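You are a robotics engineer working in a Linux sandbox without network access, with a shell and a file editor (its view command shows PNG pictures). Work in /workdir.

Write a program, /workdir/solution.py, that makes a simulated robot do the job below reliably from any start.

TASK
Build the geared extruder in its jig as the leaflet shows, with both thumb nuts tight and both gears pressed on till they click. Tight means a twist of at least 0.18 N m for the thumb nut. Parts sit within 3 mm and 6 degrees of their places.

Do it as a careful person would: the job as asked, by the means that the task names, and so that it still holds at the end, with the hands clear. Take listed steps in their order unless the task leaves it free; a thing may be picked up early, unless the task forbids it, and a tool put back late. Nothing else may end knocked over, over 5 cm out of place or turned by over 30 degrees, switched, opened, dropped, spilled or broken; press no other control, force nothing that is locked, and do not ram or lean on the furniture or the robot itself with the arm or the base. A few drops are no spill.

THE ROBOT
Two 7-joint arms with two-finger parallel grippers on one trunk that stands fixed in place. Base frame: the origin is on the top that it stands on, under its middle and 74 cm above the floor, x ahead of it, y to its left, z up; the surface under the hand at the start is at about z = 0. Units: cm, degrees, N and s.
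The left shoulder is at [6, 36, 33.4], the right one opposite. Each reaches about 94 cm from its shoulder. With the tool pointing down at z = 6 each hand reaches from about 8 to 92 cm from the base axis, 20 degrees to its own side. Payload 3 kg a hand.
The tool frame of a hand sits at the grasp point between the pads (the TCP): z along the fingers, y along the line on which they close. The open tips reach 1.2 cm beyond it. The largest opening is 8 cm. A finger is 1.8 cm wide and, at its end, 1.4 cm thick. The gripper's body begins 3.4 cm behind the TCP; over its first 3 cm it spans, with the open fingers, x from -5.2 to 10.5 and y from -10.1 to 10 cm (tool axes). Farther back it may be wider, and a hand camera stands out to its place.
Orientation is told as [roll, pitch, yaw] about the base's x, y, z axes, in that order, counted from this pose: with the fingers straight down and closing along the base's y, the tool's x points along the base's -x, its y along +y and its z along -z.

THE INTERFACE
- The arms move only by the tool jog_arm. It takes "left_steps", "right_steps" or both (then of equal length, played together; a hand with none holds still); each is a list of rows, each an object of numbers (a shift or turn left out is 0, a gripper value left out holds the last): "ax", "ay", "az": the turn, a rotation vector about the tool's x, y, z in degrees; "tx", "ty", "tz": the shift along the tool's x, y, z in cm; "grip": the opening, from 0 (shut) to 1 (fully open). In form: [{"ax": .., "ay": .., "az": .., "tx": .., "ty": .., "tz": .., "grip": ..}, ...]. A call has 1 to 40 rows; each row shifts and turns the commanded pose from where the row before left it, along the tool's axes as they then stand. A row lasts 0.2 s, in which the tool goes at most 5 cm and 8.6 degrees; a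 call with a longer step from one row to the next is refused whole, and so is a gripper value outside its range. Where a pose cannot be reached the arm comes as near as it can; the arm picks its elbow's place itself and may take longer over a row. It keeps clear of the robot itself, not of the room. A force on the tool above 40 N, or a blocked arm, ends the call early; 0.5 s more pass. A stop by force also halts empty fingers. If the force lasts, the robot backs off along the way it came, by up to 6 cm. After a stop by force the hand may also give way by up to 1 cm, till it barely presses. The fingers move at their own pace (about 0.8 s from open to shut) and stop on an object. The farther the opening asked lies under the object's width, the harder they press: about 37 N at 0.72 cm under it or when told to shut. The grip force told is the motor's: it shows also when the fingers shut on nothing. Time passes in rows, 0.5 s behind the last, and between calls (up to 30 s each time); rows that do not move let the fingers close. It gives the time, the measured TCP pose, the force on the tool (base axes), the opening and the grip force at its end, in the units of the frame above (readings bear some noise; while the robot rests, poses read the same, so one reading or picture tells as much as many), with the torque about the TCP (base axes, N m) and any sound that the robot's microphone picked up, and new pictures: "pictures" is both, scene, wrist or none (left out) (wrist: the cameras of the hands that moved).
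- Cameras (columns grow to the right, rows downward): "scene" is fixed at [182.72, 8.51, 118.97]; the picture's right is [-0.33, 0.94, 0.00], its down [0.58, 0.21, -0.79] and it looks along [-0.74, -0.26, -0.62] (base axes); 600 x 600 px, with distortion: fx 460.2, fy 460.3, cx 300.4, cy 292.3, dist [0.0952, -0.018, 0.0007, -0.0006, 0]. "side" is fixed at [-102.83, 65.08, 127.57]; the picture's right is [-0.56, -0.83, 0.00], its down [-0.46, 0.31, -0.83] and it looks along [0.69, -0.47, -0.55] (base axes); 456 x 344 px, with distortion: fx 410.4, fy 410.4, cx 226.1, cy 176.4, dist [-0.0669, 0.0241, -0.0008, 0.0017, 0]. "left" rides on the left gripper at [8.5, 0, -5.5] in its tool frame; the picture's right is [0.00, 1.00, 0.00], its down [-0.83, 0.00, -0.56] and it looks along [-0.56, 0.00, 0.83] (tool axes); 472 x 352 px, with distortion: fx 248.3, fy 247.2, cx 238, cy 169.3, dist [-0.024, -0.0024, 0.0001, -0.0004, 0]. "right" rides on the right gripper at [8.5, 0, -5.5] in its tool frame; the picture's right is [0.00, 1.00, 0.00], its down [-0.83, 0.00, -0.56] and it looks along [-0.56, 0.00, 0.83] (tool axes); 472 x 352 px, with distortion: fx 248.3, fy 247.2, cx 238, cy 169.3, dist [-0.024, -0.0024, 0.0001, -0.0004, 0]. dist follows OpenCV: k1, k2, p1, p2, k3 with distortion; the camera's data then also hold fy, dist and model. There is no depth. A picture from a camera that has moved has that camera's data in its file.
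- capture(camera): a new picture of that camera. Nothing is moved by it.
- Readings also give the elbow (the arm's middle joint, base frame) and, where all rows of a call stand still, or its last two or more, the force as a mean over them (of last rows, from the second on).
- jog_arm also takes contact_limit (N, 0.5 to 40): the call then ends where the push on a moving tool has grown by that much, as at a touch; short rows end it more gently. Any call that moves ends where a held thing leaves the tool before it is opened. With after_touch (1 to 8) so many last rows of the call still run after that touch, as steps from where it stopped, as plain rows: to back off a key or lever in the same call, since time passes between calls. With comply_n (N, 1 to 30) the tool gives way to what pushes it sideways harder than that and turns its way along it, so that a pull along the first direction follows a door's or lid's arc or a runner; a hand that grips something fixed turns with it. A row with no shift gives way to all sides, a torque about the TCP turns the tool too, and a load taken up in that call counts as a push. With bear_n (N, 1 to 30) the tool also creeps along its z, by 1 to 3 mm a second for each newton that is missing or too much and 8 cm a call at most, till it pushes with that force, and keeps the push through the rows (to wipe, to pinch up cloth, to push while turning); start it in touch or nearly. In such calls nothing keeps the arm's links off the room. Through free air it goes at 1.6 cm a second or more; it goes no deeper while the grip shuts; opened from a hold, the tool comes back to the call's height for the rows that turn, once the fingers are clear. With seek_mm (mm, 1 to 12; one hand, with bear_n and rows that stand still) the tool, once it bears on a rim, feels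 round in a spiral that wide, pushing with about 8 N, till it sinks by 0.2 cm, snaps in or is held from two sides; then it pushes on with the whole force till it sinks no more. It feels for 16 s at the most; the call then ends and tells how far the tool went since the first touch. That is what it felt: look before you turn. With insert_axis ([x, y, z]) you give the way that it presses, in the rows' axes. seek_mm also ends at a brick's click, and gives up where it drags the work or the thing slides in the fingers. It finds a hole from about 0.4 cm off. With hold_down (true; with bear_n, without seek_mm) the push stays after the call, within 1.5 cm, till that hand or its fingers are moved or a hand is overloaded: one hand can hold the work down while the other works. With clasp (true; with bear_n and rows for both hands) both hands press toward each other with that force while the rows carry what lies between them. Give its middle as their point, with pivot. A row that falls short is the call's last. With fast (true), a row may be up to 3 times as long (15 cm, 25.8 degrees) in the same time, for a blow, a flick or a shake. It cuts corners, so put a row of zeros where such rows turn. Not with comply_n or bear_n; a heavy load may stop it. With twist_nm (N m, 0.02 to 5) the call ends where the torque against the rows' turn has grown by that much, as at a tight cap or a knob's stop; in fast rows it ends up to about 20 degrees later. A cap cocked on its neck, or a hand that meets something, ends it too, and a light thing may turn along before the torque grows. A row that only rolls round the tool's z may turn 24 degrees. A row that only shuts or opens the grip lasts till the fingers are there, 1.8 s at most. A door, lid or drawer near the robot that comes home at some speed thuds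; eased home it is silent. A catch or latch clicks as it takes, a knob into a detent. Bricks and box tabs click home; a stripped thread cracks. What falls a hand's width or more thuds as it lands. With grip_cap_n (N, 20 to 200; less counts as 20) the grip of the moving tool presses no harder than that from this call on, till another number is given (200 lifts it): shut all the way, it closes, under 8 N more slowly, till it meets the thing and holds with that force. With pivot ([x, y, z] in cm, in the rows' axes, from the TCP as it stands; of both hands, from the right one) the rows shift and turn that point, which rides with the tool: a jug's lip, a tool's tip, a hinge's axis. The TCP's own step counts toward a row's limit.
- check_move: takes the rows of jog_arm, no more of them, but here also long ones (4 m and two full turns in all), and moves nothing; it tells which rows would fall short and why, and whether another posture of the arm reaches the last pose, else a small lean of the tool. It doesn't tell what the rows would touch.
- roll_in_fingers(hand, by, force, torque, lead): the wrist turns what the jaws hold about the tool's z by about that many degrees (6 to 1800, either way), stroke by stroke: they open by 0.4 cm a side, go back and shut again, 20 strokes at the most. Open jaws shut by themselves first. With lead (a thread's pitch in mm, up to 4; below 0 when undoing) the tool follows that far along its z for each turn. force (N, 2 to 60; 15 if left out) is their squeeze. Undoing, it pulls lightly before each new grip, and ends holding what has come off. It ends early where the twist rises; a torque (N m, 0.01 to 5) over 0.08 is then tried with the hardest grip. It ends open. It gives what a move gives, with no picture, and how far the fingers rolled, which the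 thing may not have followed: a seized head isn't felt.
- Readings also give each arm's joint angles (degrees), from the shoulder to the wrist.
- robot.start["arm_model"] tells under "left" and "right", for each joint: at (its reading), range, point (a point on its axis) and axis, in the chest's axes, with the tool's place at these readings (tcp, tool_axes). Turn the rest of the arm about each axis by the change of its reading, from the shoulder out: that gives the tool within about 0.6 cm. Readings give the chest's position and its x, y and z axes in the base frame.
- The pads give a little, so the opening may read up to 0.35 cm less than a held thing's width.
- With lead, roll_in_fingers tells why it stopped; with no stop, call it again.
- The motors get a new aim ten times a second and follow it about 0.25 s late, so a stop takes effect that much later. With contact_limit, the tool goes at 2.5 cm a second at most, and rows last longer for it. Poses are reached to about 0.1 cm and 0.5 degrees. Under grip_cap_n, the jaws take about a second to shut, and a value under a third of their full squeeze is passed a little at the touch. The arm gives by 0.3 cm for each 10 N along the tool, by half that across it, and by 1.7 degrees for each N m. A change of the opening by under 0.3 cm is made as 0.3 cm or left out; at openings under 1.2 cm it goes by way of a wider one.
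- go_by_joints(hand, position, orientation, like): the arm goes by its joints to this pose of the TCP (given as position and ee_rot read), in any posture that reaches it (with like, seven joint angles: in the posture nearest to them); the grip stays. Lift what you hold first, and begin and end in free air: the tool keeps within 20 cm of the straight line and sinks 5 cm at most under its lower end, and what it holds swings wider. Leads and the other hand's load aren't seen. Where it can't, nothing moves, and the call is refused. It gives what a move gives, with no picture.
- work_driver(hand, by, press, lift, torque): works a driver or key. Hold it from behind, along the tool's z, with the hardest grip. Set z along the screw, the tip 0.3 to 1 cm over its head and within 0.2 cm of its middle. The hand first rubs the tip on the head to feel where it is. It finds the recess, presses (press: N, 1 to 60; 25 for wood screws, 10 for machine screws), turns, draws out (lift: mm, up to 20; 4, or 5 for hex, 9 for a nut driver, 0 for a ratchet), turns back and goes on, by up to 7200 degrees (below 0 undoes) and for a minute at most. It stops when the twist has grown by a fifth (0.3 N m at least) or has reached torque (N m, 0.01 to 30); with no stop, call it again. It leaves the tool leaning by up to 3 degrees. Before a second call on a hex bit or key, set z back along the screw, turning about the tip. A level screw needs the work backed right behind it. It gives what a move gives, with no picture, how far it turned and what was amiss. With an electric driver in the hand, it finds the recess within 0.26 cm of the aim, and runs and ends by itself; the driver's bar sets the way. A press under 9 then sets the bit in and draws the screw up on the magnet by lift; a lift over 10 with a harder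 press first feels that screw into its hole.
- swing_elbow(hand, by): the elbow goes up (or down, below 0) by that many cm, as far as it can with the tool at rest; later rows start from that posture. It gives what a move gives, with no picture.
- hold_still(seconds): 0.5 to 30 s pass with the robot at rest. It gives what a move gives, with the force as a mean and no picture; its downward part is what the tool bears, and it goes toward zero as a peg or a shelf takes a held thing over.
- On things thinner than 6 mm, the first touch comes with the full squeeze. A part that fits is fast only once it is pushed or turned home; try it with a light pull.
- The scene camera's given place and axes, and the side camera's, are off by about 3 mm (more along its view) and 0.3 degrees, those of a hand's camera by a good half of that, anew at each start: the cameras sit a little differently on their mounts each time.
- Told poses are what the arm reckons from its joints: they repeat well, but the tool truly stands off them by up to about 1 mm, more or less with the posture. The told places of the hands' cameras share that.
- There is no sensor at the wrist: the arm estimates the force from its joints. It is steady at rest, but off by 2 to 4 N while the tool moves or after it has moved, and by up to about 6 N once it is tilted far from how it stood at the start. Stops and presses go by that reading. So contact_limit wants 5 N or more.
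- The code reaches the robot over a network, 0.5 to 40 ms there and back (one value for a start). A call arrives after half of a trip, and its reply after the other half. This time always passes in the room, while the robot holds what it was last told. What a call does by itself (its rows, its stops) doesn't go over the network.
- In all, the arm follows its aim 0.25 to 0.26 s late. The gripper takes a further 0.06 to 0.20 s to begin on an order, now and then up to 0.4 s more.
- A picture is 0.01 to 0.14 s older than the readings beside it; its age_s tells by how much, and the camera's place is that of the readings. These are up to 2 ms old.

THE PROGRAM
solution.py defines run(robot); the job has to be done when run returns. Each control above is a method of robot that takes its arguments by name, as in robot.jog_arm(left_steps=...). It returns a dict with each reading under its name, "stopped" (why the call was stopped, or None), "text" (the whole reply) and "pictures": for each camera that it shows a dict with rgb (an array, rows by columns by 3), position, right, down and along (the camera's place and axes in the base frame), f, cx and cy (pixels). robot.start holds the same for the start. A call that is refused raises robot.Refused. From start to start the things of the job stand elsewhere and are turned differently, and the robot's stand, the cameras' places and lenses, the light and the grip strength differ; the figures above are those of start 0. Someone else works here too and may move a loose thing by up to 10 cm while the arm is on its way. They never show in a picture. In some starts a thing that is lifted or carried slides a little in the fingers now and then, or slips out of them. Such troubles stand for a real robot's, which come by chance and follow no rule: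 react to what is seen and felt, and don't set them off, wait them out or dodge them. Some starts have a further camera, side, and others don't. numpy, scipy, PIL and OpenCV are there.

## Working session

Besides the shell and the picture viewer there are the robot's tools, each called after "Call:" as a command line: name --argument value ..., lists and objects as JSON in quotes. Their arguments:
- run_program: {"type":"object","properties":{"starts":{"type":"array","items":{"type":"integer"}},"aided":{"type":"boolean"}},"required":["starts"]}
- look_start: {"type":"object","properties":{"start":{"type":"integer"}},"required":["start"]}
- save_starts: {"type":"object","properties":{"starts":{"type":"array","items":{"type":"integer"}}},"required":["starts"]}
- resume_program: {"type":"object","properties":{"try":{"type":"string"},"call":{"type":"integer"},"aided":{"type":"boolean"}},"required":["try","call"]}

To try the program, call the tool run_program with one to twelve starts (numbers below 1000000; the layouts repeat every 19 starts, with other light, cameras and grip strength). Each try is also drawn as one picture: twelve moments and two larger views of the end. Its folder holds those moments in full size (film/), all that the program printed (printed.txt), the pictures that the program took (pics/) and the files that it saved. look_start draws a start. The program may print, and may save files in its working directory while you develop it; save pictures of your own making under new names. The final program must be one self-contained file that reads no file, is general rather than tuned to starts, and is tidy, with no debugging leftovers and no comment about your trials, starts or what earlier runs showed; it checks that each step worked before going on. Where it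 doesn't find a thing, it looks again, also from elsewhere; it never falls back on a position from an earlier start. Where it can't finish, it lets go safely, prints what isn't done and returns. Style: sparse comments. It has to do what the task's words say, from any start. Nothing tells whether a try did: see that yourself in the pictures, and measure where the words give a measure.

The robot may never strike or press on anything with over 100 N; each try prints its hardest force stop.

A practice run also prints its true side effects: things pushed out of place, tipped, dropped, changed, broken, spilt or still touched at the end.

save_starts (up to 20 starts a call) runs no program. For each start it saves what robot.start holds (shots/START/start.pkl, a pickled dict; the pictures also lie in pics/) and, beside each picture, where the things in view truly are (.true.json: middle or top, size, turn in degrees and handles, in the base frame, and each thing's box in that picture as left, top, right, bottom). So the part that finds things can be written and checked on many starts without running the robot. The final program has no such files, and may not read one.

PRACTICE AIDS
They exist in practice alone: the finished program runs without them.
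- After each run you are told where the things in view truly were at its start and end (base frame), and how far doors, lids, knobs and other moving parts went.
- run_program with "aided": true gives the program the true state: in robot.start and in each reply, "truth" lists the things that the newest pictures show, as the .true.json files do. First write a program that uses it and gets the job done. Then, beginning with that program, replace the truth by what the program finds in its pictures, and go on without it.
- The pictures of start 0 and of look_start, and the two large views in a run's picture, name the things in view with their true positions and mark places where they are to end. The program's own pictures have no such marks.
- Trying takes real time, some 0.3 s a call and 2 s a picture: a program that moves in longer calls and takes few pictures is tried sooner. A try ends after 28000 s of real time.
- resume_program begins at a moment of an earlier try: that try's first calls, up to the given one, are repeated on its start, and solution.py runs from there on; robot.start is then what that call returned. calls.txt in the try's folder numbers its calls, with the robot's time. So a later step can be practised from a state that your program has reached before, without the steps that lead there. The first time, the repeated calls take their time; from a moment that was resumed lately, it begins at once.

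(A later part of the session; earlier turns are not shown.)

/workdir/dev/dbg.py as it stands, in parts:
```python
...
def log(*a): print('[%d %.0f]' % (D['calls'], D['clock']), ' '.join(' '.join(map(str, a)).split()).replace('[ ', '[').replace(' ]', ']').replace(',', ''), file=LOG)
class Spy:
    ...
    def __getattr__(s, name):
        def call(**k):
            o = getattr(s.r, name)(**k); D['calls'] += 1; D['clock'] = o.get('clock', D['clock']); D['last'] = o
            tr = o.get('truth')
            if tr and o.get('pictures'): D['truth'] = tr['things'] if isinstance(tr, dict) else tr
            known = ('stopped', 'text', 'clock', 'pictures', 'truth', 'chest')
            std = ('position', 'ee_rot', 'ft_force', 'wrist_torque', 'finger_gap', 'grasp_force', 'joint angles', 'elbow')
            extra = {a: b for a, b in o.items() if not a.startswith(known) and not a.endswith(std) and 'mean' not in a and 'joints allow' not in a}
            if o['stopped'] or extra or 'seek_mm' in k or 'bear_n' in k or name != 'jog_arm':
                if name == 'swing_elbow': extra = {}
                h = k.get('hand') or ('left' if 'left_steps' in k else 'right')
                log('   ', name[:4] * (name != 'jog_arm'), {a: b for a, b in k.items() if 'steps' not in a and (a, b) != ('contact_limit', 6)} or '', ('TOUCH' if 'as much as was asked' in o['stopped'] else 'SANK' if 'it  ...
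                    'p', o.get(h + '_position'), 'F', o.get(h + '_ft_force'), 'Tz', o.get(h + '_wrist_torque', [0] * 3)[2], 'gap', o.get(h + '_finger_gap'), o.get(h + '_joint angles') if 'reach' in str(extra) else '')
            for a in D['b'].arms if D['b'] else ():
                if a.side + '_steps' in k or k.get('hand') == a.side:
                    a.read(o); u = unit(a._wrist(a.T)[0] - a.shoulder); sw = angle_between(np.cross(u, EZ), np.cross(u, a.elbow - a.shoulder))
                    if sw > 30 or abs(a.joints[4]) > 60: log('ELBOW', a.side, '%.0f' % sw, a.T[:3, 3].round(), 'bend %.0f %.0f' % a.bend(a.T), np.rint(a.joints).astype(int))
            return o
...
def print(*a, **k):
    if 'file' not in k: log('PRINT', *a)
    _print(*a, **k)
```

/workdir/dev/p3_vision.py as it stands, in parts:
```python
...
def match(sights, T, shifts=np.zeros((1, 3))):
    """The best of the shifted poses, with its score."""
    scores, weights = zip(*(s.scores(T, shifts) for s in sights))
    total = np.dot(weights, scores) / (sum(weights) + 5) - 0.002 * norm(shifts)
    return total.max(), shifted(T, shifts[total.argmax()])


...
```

View /workdir/runs/024_start2/film.png

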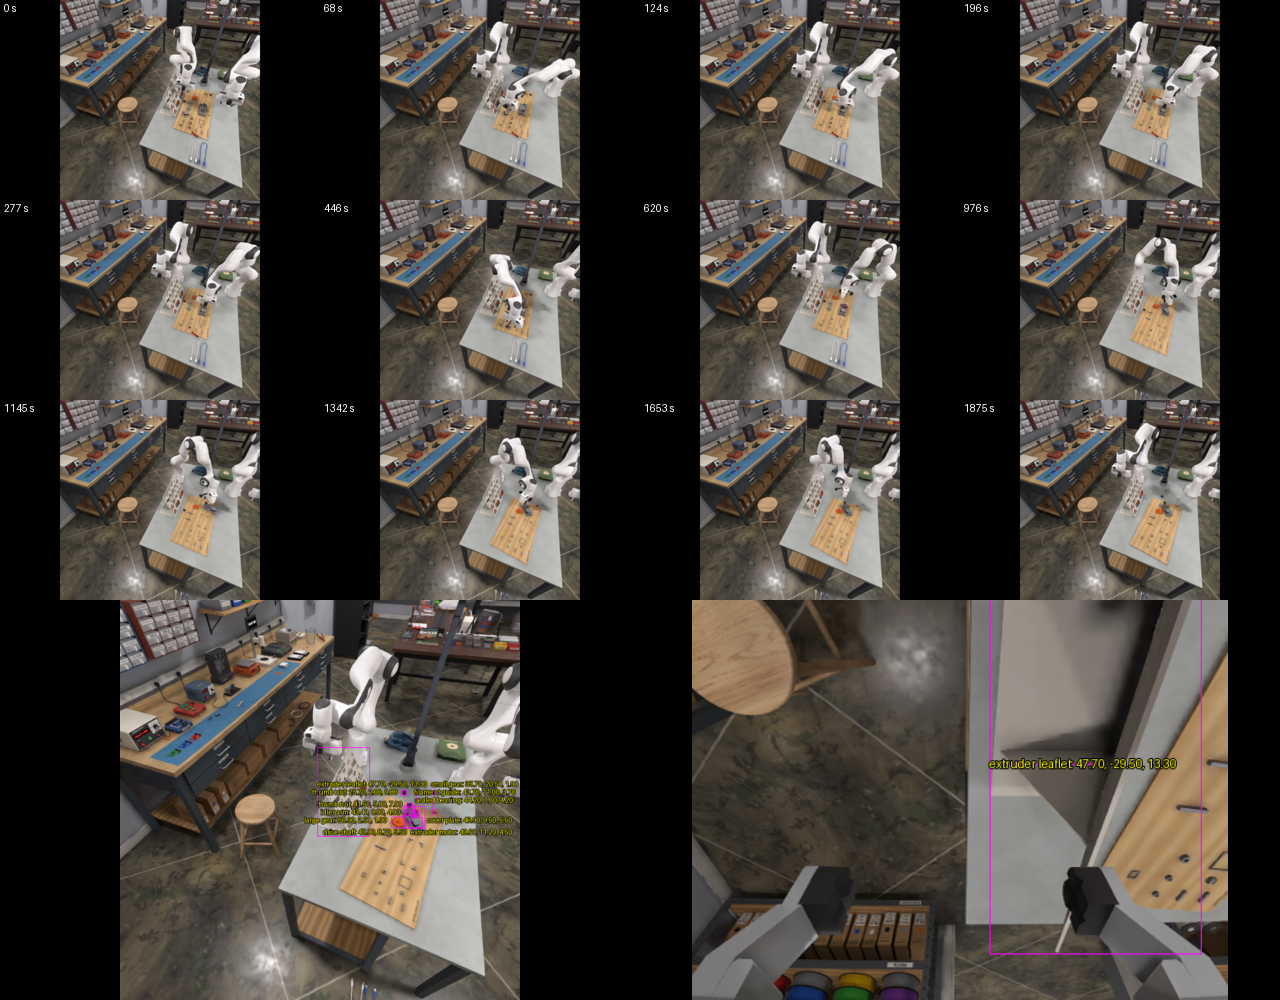

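```bash
cd /workdir && cat > dev/l.py <<'E'
"""l.py run [from to] [-v]: compact log"""
import sys,re
a=[x for x in sys.argv[1:] if x[0]!='-'];lo,hi=(int(a[1]),int(a[2])) if len(a)>1 else (0,1e9)
for l in open('/workdir/runs/%s/log.txt'%a[0].replace('_','_start')):
    m=re.match(r'\[(\d+) ',l)
    if m and not lo<=int(m[1])<=hi: continue
    l=re.sub(r" ?'stops so far': '[^']*'",'',l).replace(' {}','').replace("{'pictures': 'wrist'} ",'').replace("{'grip_cap_n': 200} ",'')
    if re.match(r'\[\d+ \d+\] p \[',l): continue
    if '-v' not in sys.argv and re.match(r'\[\d+ \d+\] (settle|track|load|plan|swin)',l): continue
    l=re.sub(r'stopped in row (\d+) \(\w+ hand\): ',r'r\1 ',l);l=re.sub(r'( \(the readings.*?|; the commanded.*?)(?= p \[| \{)','',l)
    l=l.replace("' since the first touch': ",'').replace("'",'').replace('the torque grew by the amount asked','TWIST').replace('the force on the tool passed its limit at','FORCE').replace(' tilt 0.0','').replace('examine','ex')
    print(re.sub(r'^\[(\d+) \d+\]',r'\1',l.rstrip())[:210])
E
sed -i "s/known = ('stopped',/known = ('stops so', 'stopped',/" dev/dbg.py
grep -n "STEP" runs/024_start{1,2,6}/log.txt | awk -F: '{print $1,$3}' | grep "idler bea\|nut"; python3 dev/l.py 024_0 | sed -n '/STEP 4/,/STEP 9/p'
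```

```text
runs/024_start1/log.txt [140 348] === STEP 4 idler bearing real 520
runs/024_start2/log.txt [157 416] === STEP 4 idler bearing real 640
runs/024_start2/log.txt [327 816] === STEP 10 first thumb nut real 1166
runs/024_start6/log.txt [165 439] === STEP 4 idler bearing real 648
173 === STEP 4 idler bearing real 610
177 ex bearing 0.72 [75.7 -2.95 1.66] yaw 17.1 | true [75.7 -3.0 2.0] yaw 180.0 tilt 0 err [0. 0.05 0.06]
194 TOUCH p [44.52 5.99 6.35] F [1.1 0.9 0.9] Tz 0.08 gap 2.2
195 {bear_n: 10 seek_mm: 3} SANK {[-0.26 0.19 -0.63]} p [44.31 6.21 5.71] F [0.3 -0.1 1.5] Tz -0.01 gap 2.2
195 inserted None at [-0.15 0.17 0.43] yaw -0.2 tilt 0.8
202 ex bearing 0.75 [44.25 6.16 4.24] yaw -12.1 | true [44.2 6.1 4.6] yaw 103.0 tilt 1 err [0.05 0.06 0.04]
202 MISFIT [0.14 0.44 0.] kit [-3.44 0.05 3.44] yaw -12.1
202 >> press
206 {bear_n: 12} p [44.42 6.13 6.13] F [0.2 0.0 11.2] Tz 0.15 gap 1.24
207 {bear_n: 21} p [44.48 6.13 5.82] F [-2.9 -3.9 22.2] Tz 0.12 gap 1.24
208 {bear_n: 30} p [44.5 6.14 5.81] F [-2.9 -5.1 28.4] Tz 0.13 gap 1.24
214 ex bearing 0.73 [44.31 6.11 3.92] yaw -87.0 | true [44.3 6.1 4.2] yaw 103.0 tilt 0 err [0.01 0.01 0.12]
214 MISFIT [0.08 0.12 0.] kit [-3.4 -0.03 3.12] yaw -87.0
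214 === STEP 5 idler arm real 813
218 ex idler arm 0.72 [43.93 4.02 2.95] yaw -0.5 | true [44.0 6.8 4.0] yaw 180.0 tilt 0 err [-0.04 0.07 -0.06]
218 MISFIT [0.09 -0.05 0.] kit [-3.8 -2.1 2.15] yaw -0.5
218 === STEP 6 spring real 825
225 ex spring 0.64 [77.81 6.79 1.47] yaw 81.8 tilt 30.0 | true [77.7 6.7 1.4] yaw -99.0 tilt 11 err [0.11 0.09 0.07]
234 >> set_down
238 TOUCH p [58.88 -2.03 2.52] F [-0.4 -1.7 1.6] Tz 0.39 gap 1.05
245 ex spring 0.63 [58.89 -1.97 1.39] yaw 90.4 | true [58.8 -2.1 1.4] yaw -90.0 tilt 11 err [0.09 0.13 -0.01]
258 inserted None at [0.02 -0.03 0.6] yaw -0.1 tilt 0.2
265 ex spring 0.56 [42.15 8.03 3.51] yaw 179.8 tilt 15.0 | true [42.0 8.1 3.6] yaw 179.0 tilt 12 err [0.15 -0.07 -0.09]
265 MISFIT [0.08 -0.09 0.58] kit [-5.68 1.98 2.71] yaw 179.4 tilt 15.0
265 === STEP 7 filament guide real 969
269 ex filament guide 0.73 [39.23 -1.91 0.84] yaw 66.5 | true [38.6 -1.7 1.8] yaw -112.0 tilt 0 err [0.16 -0.01 0.04]
283 inserted None at [0.03 -0.01 0.1] yaw 0.1 tilt 0.1
290 ex filament guide 0.64 [46.03 8.28 3.07] yaw -0.1 | true [45.9 8.8 4.0] yaw 180.0 tilt 0 err [0.13 -0. 0.07]
290 MISFIT [0.06 0.07 0.61] kit [-1.78 2.2 2.27] yaw -0.6
290 === STEP 8 spring real 1031
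294 ex spring 0.65 [42.21 8.07 3.57] yaw -1.3 tilt 7.3 | true [42.0 8.1 3.6] yaw 179.0 tilt 12 err [0.21 -0.03 -0.03]
294 MISFIT [0.02 -0.03 5.94] kit [-5.59 2.02 2.77] yaw -1.8 tilt 7.3
294 === STEP 9 cover plate real 1046
```

```bash
cd /workdir && python3 dev/l.py 024_1 136 200 | head -42; echo; python3 dev/l.py 024_6 160 225 | head -36
```

```text
140 ex idler arm 0.74 [43.97 3.85 2.99] yaw -0.0 | true [44.0 6.7 4.0] yaw -180.0 tilt 0 err [-0.02 0.01 -0.01]
140 MISFIT [0.03 -0. 0.] kit [-3.7 -2.12 2.2] yaw -0.0
140 === STEP 4 idler bearing real 520
150 calibrated right [47.68 6.06 0.8] yaw 0.1 mount [8.55 -0.06 -5.57]
155 ex bearing 0.74 [75.71 -2.9 1.71] yaw -12.1 | true [75.7 -3.0 2.0] yaw -180.0 tilt 0 err [0.01 0.1 0.11]
171 TOUCH p [44.34 6.09 6.14] F [-0.8 -0.8 0.7] Tz 0.21 gap 2.26
172 {bear_n: 10 seek_mm: 3} {[-0.1 -0.16 -0.28]} p [44.27 5.94 5.79] F [3.1 -1.8 6.1] Tz 0.19 gap 2.26
172 inserted None at [-0.07 -0.08 0.5] yaw 0.9 tilt 0.7
179 ex bearing 0.81 [44.36 5.96 4.28] yaw 17.0 | true [44.3 5.9 4.6] yaw 118.0 tilt 0 err [0.06 0.06 0.08]
179 MISFIT [0.07 0.48 0.] kit [-3.39 -0.08 3.48] yaw 17.0
179 >> press
183 {bear_n: 12} p [44.48 6.11 6.25] F [-0.3 -2.0 12.0] Tz 0.24 gap 1.24
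184 {bear_n: 21} p [44.5 6.16 5.88] F [-2.1 -2.7 21.2] Tz 0.19 gap 1.24
185 {bear_n: 30} p [44.52 6.18 5.87] F [-4.9 -6.1 30.8] Tz 0.2 gap 1.24
186 STOP:r2 FORCE 40 N p [44.53 6.16 5.89] F [-0.5 -0.7 2.7] Tz 0.12 gap 1.22
191 ex bearing 0.80 [44.38 5.97 4.2] yaw 7.1 tilt 6.2 | true [44.4 5.9 4.6] yaw 116.0 tilt 8 err [-0.02 0.11 0.]
191 MISFIT [0.21 0.4 6.19] kit [-3.41 0.13 3.4] yaw 7.1 tilt 6.2
191 >> press
195 {bear_n: 12} p [44.42 5.8 6.41] F [-2.3 -2.6 10.8] Tz 0.16 gap 1.22
196 {bear_n: 21} p [44.43 5.83 6.39] F [-5.5 -5.2 22.2] Tz 0.14 gap 1.28
197 {bear_n: 30} p [44.46 5.86 6.35] F [-7.8 -7.2 29.4] Tz 0.1 gap 1.29

165 ex idler arm 0.75 [44.08 3.84 2.98] yaw -0.7 | true [44.1 6.7 4.0] yaw 179.0 tilt 0 err [0.02 -0. -0.02]
165 MISFIT [0.06 -0.02 0.] kit [-3.65 -2.1 2.18] yaw -0.8
165 === STEP 4 idler bearing real 648
175 calibrated right [47.72 5.94 0.8] yaw -0.1 mount [8.38 -0.04 -5.48]
180 ex bearing 0.76 [75.7 -3.03 1.67] yaw 4.9 | true [75.7 -3.0 2.0] yaw 180.0 tilt 0 err [-0. -0.03 0.07]
195 TOUCH p [44.5 5.95 6.25] F [1.7 -0.9 1.8] Tz 0.26 gap 2.24
196 {bear_n: 10 seek_mm: 3} SANK {[-0.13 -0.11 -0.19]} p [44.37 5.87 5.9] F [2.8 -0.1 2.4] Tz 0.17 gap 2.24
196 inserted None at [-0.12 -0.05 0.62] yaw 0.4 tilt 0.9
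203 ex bearing 0.79 [44.34 5.86 4.44] yaw 0.3 | true [44.3 5.9 4.8] yaw 114.0 tilt 2 err [0.04 -0.04 0.04]
203 MISFIT [0.1 0.64 0.] kit [-3.36 -0.07 3.64] yaw 0.3
203 >> press
207 {bear_n: 12} p [44.46 5.99 6.4] F [-0.7 -0.7 12.2] Tz 0.24 gap 1.16
208 {bear_n: 21} p [44.56 6.05 6.22] F [-2.1 -2.4 22.3] Tz 0.19 gap 1.16
209 {bear_n: 30} p [44.55 6.1 5.84] F [-4.3 -3.7 30.7] Tz 0.12 gap 1.16
210 STOP:r2 FORCE 45 N p [44.56 6.08 5.86] F [-0.6 1.7 3.3] Tz 0.14 gap 1.16
215 ex bearing 0.80 [44.46 5.8 4.22] yaw -16.9 tilt 6.1 | true [44.4 5.8 4.6] yaw 114.0 tilt 7 err [0.05 0.05 0.01]
215 MISFIT [0.13 0.41 6.07] kit [-3.39 -0.09 3.42] yaw -16.9 tilt 6.1
215 >> press
219 {bear_n: 12} p [44.59 5.91 6.35] F [-1.8 -2.5 11.4] Tz 0.16 gap 1.27
220 {bear_n: 21} p [44.6 5.94 6.33] F [-4.3 -5.4 20.7] Tz 0.14 gap 1.3
221 {bear_n: 30} p [44.61 5.96 6.32] F [-7.1 -7.6 29.6] Tz 0.11 gap 1.32
```

```bash
cd /workdir && python3 dev/l.py 024_0 318 468 | cut -c1-150; echo; python3 dev/l.py 024_2 327 385 -v | grep -v settle| cut -c1-170 | head -40
```

```text
319 ex cover plate 0.44 [47.82 6.11 5.27] yaw 0.4 | true [47.7 6.1 5.5] yaw -180.0 tilt 0 err [0.12 0.01 0.07]
319 MISFIT [0.03 0.07 0.01] kit [-0.01 0.03 4.47] yaw -0.0
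319 === STEP 10 first thumb nut real 1129
325 ex thumb nut 0.78 [22.79 -0.71 0.83] yaw 6.3 | true [22.8 -0.8 1.6] yaw 141.0 tilt 0 err [-0.01 0.09 -0.02]
338 TOUCH p [41.19 6.04 7.93] F [0.0 1.1 1.5] Tz 0.12 gap 2.45
338 >> start_thread
339 {bear_n: 8 seek_mm: 2} SANK {[-0.03 0.06 -0.01]} p [41.18 6.13 7.91] F [1.1 1.7 -0.1] Tz -0.07 gap 2.33
340 {bear_n: 5} p [41.2 6.1 7.88] F [-0.1 -1.8 5.8] Tz 0.05 gap 2.33
341 TOUCH p [41.19 6.08 7.88] F [1.7 -0.2 -0.1] Tz 0.03 gap 2.33
341 inserted None at [0.02 -0.04 0.58] yaw -117.7 tilt 0.1
348 ex thumb nut 0.54 [41.15 6.1 6.42] yaw -0.0 | true [41.2 6.0 7.1] yaw -39.0 tilt 0 err [-0.05 0.1 0.07]
348 MISFIT [0.01 0.62 0.] kit [-6.53 -0. 5.62] yaw -0.3
348 >> tighten
353 {grip_cap_n: 20} p [41.14 6.12 7.88] F [0.5 1.2 0.9] Tz 0.08 gap 2.51
354 {twist_nm: 0.25} p [41.16 6.11 7.85] F [-0.1 2.4 0.8] Tz -0.01 gap 2.51
355 {grip_cap_n: 20} p [41.18 6.13 7.95] F [-0.1 1.4 0.9] Tz -0.09 gap 2.48
356 {twist_nm: 0.25} p [41.2 6.09 7.93] F [-1.9 -0.3 0.9] Tz 0.04 gap 2.48
357 {grip_cap_n: 20} p [41.15 6.11 7.92] F [-0.4 2.3 0.4] Tz 0.09 gap 2.45
358 {twist_nm: 0.25} p [41.17 6.12 7.9] F [-1.3 0.8 -1.6] Tz 0.08 gap 2.45
359 {grip_cap_n: 20} p [41.15 6.1 7.81] F [-0.4 1.0 1.8] Tz -0.04 gap 2.54
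360 {twist_nm: 0.25} p [41.17 6.13 7.79] F [0.0 -0.2 -0.1] Tz -0.03 gap 2.54
361 {grip_cap_n: 20} p [41.14 6.08 7.83] F [0.3 0.3 -0.7] Tz 0.1 gap 2.36
362 {twist_nm: 0.25} p [41.15 6.15 7.8] F [1.2 1.6 0.3] Tz -0.02 gap 2.36
363 {grip_cap_n: 20} p [41.12 6.04 7.74] F [-0.1 0.7 0.8] Tz 0.06 gap 2.54
364 {twist_nm: 0.25} p [41.12 6.11 7.73] F [0.3 4.4 0.2] Tz 0.01 gap 2.54
365 {grip_cap_n: 20} p [41.15 6.04 7.8] F [0.3 0.7 0.2] Tz 0.02 gap 2.45
366 {twist_nm: 0.25} p [41.16 6.04 7.78] F [-0.2 0.2 0.4] Tz -0.09 gap 2.36
367 {grip_cap_n: 20} p [41.18 6.13 7.68] F [0.8 0.4 0.5] Tz 0.04 gap 2.54
368 {twist_nm: 0.25} p [41.2 6.01 7.67] F [-0.8 -1.1 0.1] Tz 0.04 gap 2.54
369 {grip_cap_n: 20} p [41.22 6.19 7.72] F [1.3 1.1 -0.4] Tz 0.02 gap 2.45
370 {twist_nm: 0.25} p [41.2 6.07 7.67] F [0.2 -1.1 0.8] Tz -0.03 gap 2.36
371 {grip_cap_n: 20} p [41.18 6.19 7.63] F [3.2 -0.6 0.0] Tz 0.04 gap 2.54
372 {twist_nm: 0.25} p [41.19 6.12 7.62] F [1.3 -4.7 0.8] Tz -0.02 gap 2.54
373 {grip_cap_n: 20} p [41.21 6.21 7.62] F [2.0 0.7 -0.1] Tz -0.01 gap 2.45
374 {twist_nm: 0.25} p [41.21 6.09 7.58] F [2.9 -2.5 0.1] Tz 0.02 gap 2.36
375 {grip_cap_n: 20} p [41.16 6.16 7.63] F [3.8 -0.7 0.2] Tz -0.05 gap 2.54
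376 {twist_nm: 0.25} p [41.16 6.12 7.6] F [6.1 -1.9 0.6] Tz 0.07 gap 2.54
377 {grip_cap_n: 20} p [41.17 6.21 7.57] F [2.2 0.8 1.1] Tz -0.02 gap 2.45
378 {twist_nm: 0.25} p [41.18 6.09 7.54] F [2.6 -2.1 1.2] Tz 0.01 gap 2.36
379 {grip_cap_n: 20} p [41.16 6.22 7.52] F [3.4 -2.1 -0.1] Tz 0.11 gap 2.54
380 {twist_nm: 0.25} p [41.18 6.08 7.51] F [3.4 -0.8 0.9] Tz 0.0 gap 2.54
381 {grip_cap_n: 20} p [41.17 6.24 7.52] F [4.4 2.4 -0.4] Tz 0.06 gap 2.45
382 {twist_nm: 0.25} p [41.15 6.1 7.48] F [4.1 -1.4 0.4] Tz 0.04 gap 2.36
383 {grip_cap_n: 20} p [41.15 6.19 7.47] F [2.7 -2.9 0.6] Tz -0.06 gap 2.54
384 {twist_nm: 0.25} p [41.15 6.13 7.44] F [3.6 -1.5 -0.7] Tz -0.06 gap 2.54
385 {grip_cap_n: 20} p [41.13 6.18 7.42] F [3.4 -1.0 -1.6] Tz 0.12 gap 2.45
386 {twist_nm: 0.25} p [41.15 6.14 7.4] F [2.2 -2.8 1.1] Tz 0.11 gap 2.36
387 {grip_cap_n: 20} p [41.13 6.14 7.39] F [2.2 -0.1 0.9] Tz 0.07 gap 2.54
388 {twist_nm: 0.25} STOP:r6 TWIST p [41.03 6.21 7.34] F [0.5 0.8 0.8] Tz 0.31 gap 2.36
390 {twist_nm: 0.4} STOP:r4 TWIST p [41.13 6.13 7.34] F [1.4 0.3 0.5] Tz -0.14 gap 2.48
397 ex thumb nut 0.57 [41.13 6.19 5.85] yaw -17.0 | true [41.1 6.1 6.6] yaw 176.0 tilt 0 err [0.03 0.09 -0.]
397 MISFIT [0.04 0.05 0.] kit [-6.51 0.04 5.05] yaw -17.2
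397 === STEP 11 second thumb nut real 1660
401 ex thumb nut 0.68 [14.83 1.53 0.81] yaw -25.7 | true [14.9 1.4 1.6] yaw 125.0 tilt 0 err [-0.07 0.13 -0.04]
417 >> start_thread
418 {bear_n: 8 seek_mm: 2} SANK {[-0.02 -0.02 0.01]} p [54.26 6.07 7.89] F [0.3 2.6 1.6] Tz 0.06 gap 2.45
419 {bear_n: 5} p [54.27 6.02 7.86] F [-1.7 2.1 2.9] Tz 0.18 gap 2.45
420 TOUCH p [54.26 6.01 7.87] F [0.8 0.6 -1.4] Tz 0.19 gap 2.45
420 inserted None at [0.08 -0.12 0.55] yaw -116.1 tilt 0.3
427 ex thumb nut 0.70 [54.25 6.08 6.39] yaw -0.1 | true [54.2 6.0 7.1] yaw -72.0 tilt 0 err [0.05 0.08 0.04]
427 MISFIT [0.04 0.59 0.] kit [6.63 -0.03 5.59] yaw 0.0
427 >> tighten
433 {grip_cap_n: 20} p [54.24 6.08 7.91] F [0.5 2.2 -0.7] Tz 0.06 gap 2.54
434 {twist_nm: 0.25} p [54.26 6.06 7.88] F [-0.7 -2.1 1.6] Tz 0.13 gap 2.54
435 {grip_cap_n: 20} p [54.2 6.1 7.89] F [1.1 -0.9 1.0] Tz 0.03 gap 2.36
436 {twist_nm: 0.25} p [54.22 6.17 7.83] F [0.0 0.5 0.7] Tz -0.08 gap 2.36
437 {grip_cap_n: 20} p [54.19 6.05 7.84] F [0.8 1.6 -0.6] Tz 0.02 gap 2.54
438 {twist_nm: 0.25} p [54.22 6.09 7.82] F [-0.2 3.9 0.1] Tz -0.02 gap 2.54
439 {grip_cap_n: 20} p [54.26 6.09 7.82] F [0.0 1.0 -0.3] Tz 0.03 gap 2.45
440 {twist_nm: 0.25} p [54.27 6.04 7.81] F [0.7 -2.9 -0.6] Tz 0.05 gap 2.36
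441 {grip_cap_n: 20} p [54.19 6.13 7.76] F [0.2 -2.0 2.1] Tz 0.14 gap 2.54
442 {twist_nm: 0.25} p [54.2 6.18 7.77] F [2.4 1.5 1.1] Tz 0.03 gap 2.54
443 {grip_cap_n: 20} p [54.2 6.12 7.74] F [0.6 1.0 0.1] Tz 0.0 gap 2.48
444 {twist_nm: 0.25} p [54.21 6.12 7.72] F [4.1 1.8 0.5] Tz 0.03 gap 2.45
445 {grip_cap_n: 20} p [54.22 6.08 7.67] F [0.4 1.1 -1.1] Tz 0.1 gap 2.48
446 {twist_nm: 0.25} p [54.24 6.1 7.66] F [-1.3 2.4 0.4] Tz -0.03 gap 2.48
447 {grip_cap_n: 20} p [54.23 6.09 7.7] F [-0.3 1.1 -0.5] Tz 0.01 gap 2.54
448 {twist_nm: 0.25} p [54.24 6.12 7.69] F [3.4 2.6 0.1] Tz -0.02 gap 2.51
449 {grip_cap_n: 20} p [54.19 6.09 7.62] F [-1.0 0.8 1.0] Tz -0.04 gap 2.36
450 {twist_nm: 0.25} p [54.18 6.18 7.59] F [-0.8 1.5 0.5] Tz -0.01 gap 2.36
451 {grip_cap_n: 20} p [54.21 6.04 7.63] F [1.7 1.9 -1.5] Tz 0.09 gap 2.54
452 {twist_nm: 0.25} p [54.23 6.09 7.61] F [-1.3 3.0 -0.8] Tz 0.14 gap 2.54
453 {grip_cap_n: 20} p [54.21 6.03 7.56] F [2.4 0.9 -1.1] Tz 0.01 gap 2.45
454 {twist_nm: 0.25} p [54.24 6.07 7.54] F [1.6 0.4 -0.3] Tz 0.04 gap 2.36
455 {grip_cap_n: 20} p [54.23 6.08 7.69] F [0.1 0.2 1.8] Tz 0.08 gap 2.54
456 {twist_nm: 0.25} p [54.25 6.09 7.65] F [-0.7 0.7 3.7] Tz 0.07 gap 2.54
457 {grip_cap_n: 20} p [54.2 6.1 7.38] F [0.3 -1.4 0.4] Tz 0.08 gap 2.45
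458 {twist_nm: 0.25} p [54.24 6.12 7.38] F [0.9 1.0 -0.4] Tz 0.08 gap 2.39
459 {grip_cap_n: 20} p [54.19 6.09 7.61] F [1.9 -1.1 -0.4] Tz -0.05 gap 2.54
460 {twist_nm: 0.25} p [54.2 6.19 7.6] F [0.4 4.7 -1.0] Tz 0.01 gap 2.54
461 {grip_cap_n: 20} p [54.22 6.07 7.46] F [-0.2 1.1 2.4] Tz 0.02 gap 2.45
462 {twist_nm: 0.25} p [54.24 6.11 7.41] F [3.3 3.7 0.9] Tz 0.0 gap 2.36
463 {grip_cap_n: 20} p [54.23 6.07 7.31] F [-0.2 0.8 -0.3] Tz 0.06 gap 2.54
464 {twist_nm: 0.25} p [54.23 6.05 7.3] F [4.0 3.4 -1.1] Tz 0.06 gap 2.54
465 {grip_cap_n: 20} p [54.26 6.11 7.39] F [0.3 1.1 -0.2] Tz 0.11 gap 2.45
466 {twist_nm: 0.25} STOP:r6 TWIST p [54.26 6.1 7.37] F [0.7 -0.4 -0.2] Tz -0.17 gap 2.36
468 {twist_nm: 0.4} STOP:r12 TWIST p [54.25 6.1 7.37] F [0.5 0.7 -0.7] Tz -0.08 gap 2.33

327 track frame 0.48 moved [0.03 0.03 0.] -0.0
327 ex cover plate 0.39 [47.71 6.1 5.3] yaw -0.0 | true [47.7 6.1 5.5] yaw -180.0 tilt 0 err [0.01 0. 0.1]
327 MISFIT [0.04 0.1 0.07] kit [0.01 0.04 4.5] yaw -0.1
327 === STEP 10 first thumb nut real 1166
327 plan 0.09 right gap 4.0 yaw 116 lean 0 direct
331 ex thumb nut 0.78 [19.74 11.52 0.83] yaw -12.0 | true [19.7 11.5 1.6] yaw -120.0 tilt 0 err [0.04 0.02 -0.02]
331 plan 0.08 right gap 4.0 yaw 118 lean 0 direct
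333 track thumb nut 0.75 moved [0.01 0.01 0.] -0.0
339 load gap 2.44 score 0.63 change [-0.02 -0.01 -0.] [0. -0.02 -0.] | true [19.7 11.5 4.5] yaw -121.0 tilt 0 err [0.02 0.01 0.04]
341 load gap 2.44 score 0.54 change [-0. -0. -0.] [0. -0.02 0.] | true [41.1 6.0 9.2] yaw 177.0 tilt 0 err [0.06 0.07 -0.02]
341 track frame 0.49 moved [0.01 -0.02 0.] 0.1
345 TOUCH p [41.11 5.96 7.96] F [0.8 1.1 2.1] Tz -0.15 gap 2.41
345 >> start_thread
346 {bear_n: 8 seek_mm: 2} {[0.0 -0.09 0.04]} p [41.13 5.89 7.99] F [6.8 10.2 5.4] Tz -0.02 gap 2.35
349 load gap 2.35 score 0.51 change [0. -0.02 0.12] [-0.01 7.75 0.] | true [41.1 5.9 9.2] yaw 166.0 tilt 9 err [0.11 0.1 -0.03]
349 track frame 0.23 moved [-0.02 0.21 0.] -0.0
350 TOUCH p [41.05 5.99 9.72] F [-2.4 -1.6 -3.3] Tz -0.02 gap 2.35
350 >> start_thread
351 {bear_n: 8 seek_mm: 2} {[-0.27 0.13 -0.15]} p [40.92 6.23 8.67] F [3.9 -4.6 8.3] Tz -0.27 gap 2.35
354 load gap 2.35 score 0.48 change [-0. -0.03 0.03] [-0.01 6.38 0.01] | true [41.0 6.1 9.2] yaw 167.0 tilt 9 err [0.17 0.11 -0.04]
354 track frame 0.17 moved [0.11 0.12 0.] -0.0
357 TOUCH p [40.98 6.05 8.7] F [1.6 1.5 -0.9] Tz -0.15 gap 2.35
357 >> start_thread
358 {bear_n: 8 seek_mm: 2} {[0.03 0.0 -0.02]} p [41.04 6.08 8.67] F [0.1 -4.2 8.2] Tz 0.01 gap 2.35
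359 PRINT first thumb nut: it does not go in
359 >> recover
360 >> set_down
361 STOP:r13 FORCE 44 N p [25.92 2.15 7.8] F [0.0 -1.3 -1.9] Tz -0.06 gap 2.35
361 PRINT thumb nut: the arm did not get there (r13 FORCE 44 N (the readings are from after the stop); the commanded pose is now the measured one)
364 plan 0.14 right gap 4.0 yaw 114 lean 2 direct
368 ex thumb nut 0.54 [26.19 2.37 6.67] yaw 5.0 | true [26.2 2.4 7.3] yaw 167.0 tilt 4 err [-0.01 -0.03 0.12]
368 plan 0.08 right gap 4.0 yaw 105 lean 0 direct
370 track thumb nut 0.59 moved [-0.01 -0.05 -0.] -0.0
376 load gap 2.44 score 0.29 change [0. -0.01 0.3] [-0. -5.37 -0.] | true [26.0 2.3 10.1] yaw 172.0 tilt 12 err [0.14 -0.03 0.14]
377 {heard: thud thud} p [40.75 6.44 10.58] F [-15.2 -2.1 2.1] Tz -0.03 gap 2.35
378 load gap 2.35 score 0.48 change [-0.01 -0.03 0.13] [-0.01 8.79 -0.] | true [40.7 6.4 9.3] yaw 123.0 tilt 9 err [0.04 -0.09 0.05]
378 track frame 0.10 moved [-0.13 0.11 -0.] -0.0
379 TOUCH p [40.75 6.34 10.58] F [0.3 2.0 -6.2] Tz -0.15 gap 2.35
379 >> start_thread
380 {bear_n: 8 seek_mm: 2} SANK {[-0.75 -0.59 -2.01]} p [39.92 5.77 8.46] F [1.8 -0.1 -5.4] Tz -0.03 gap 2.32
```

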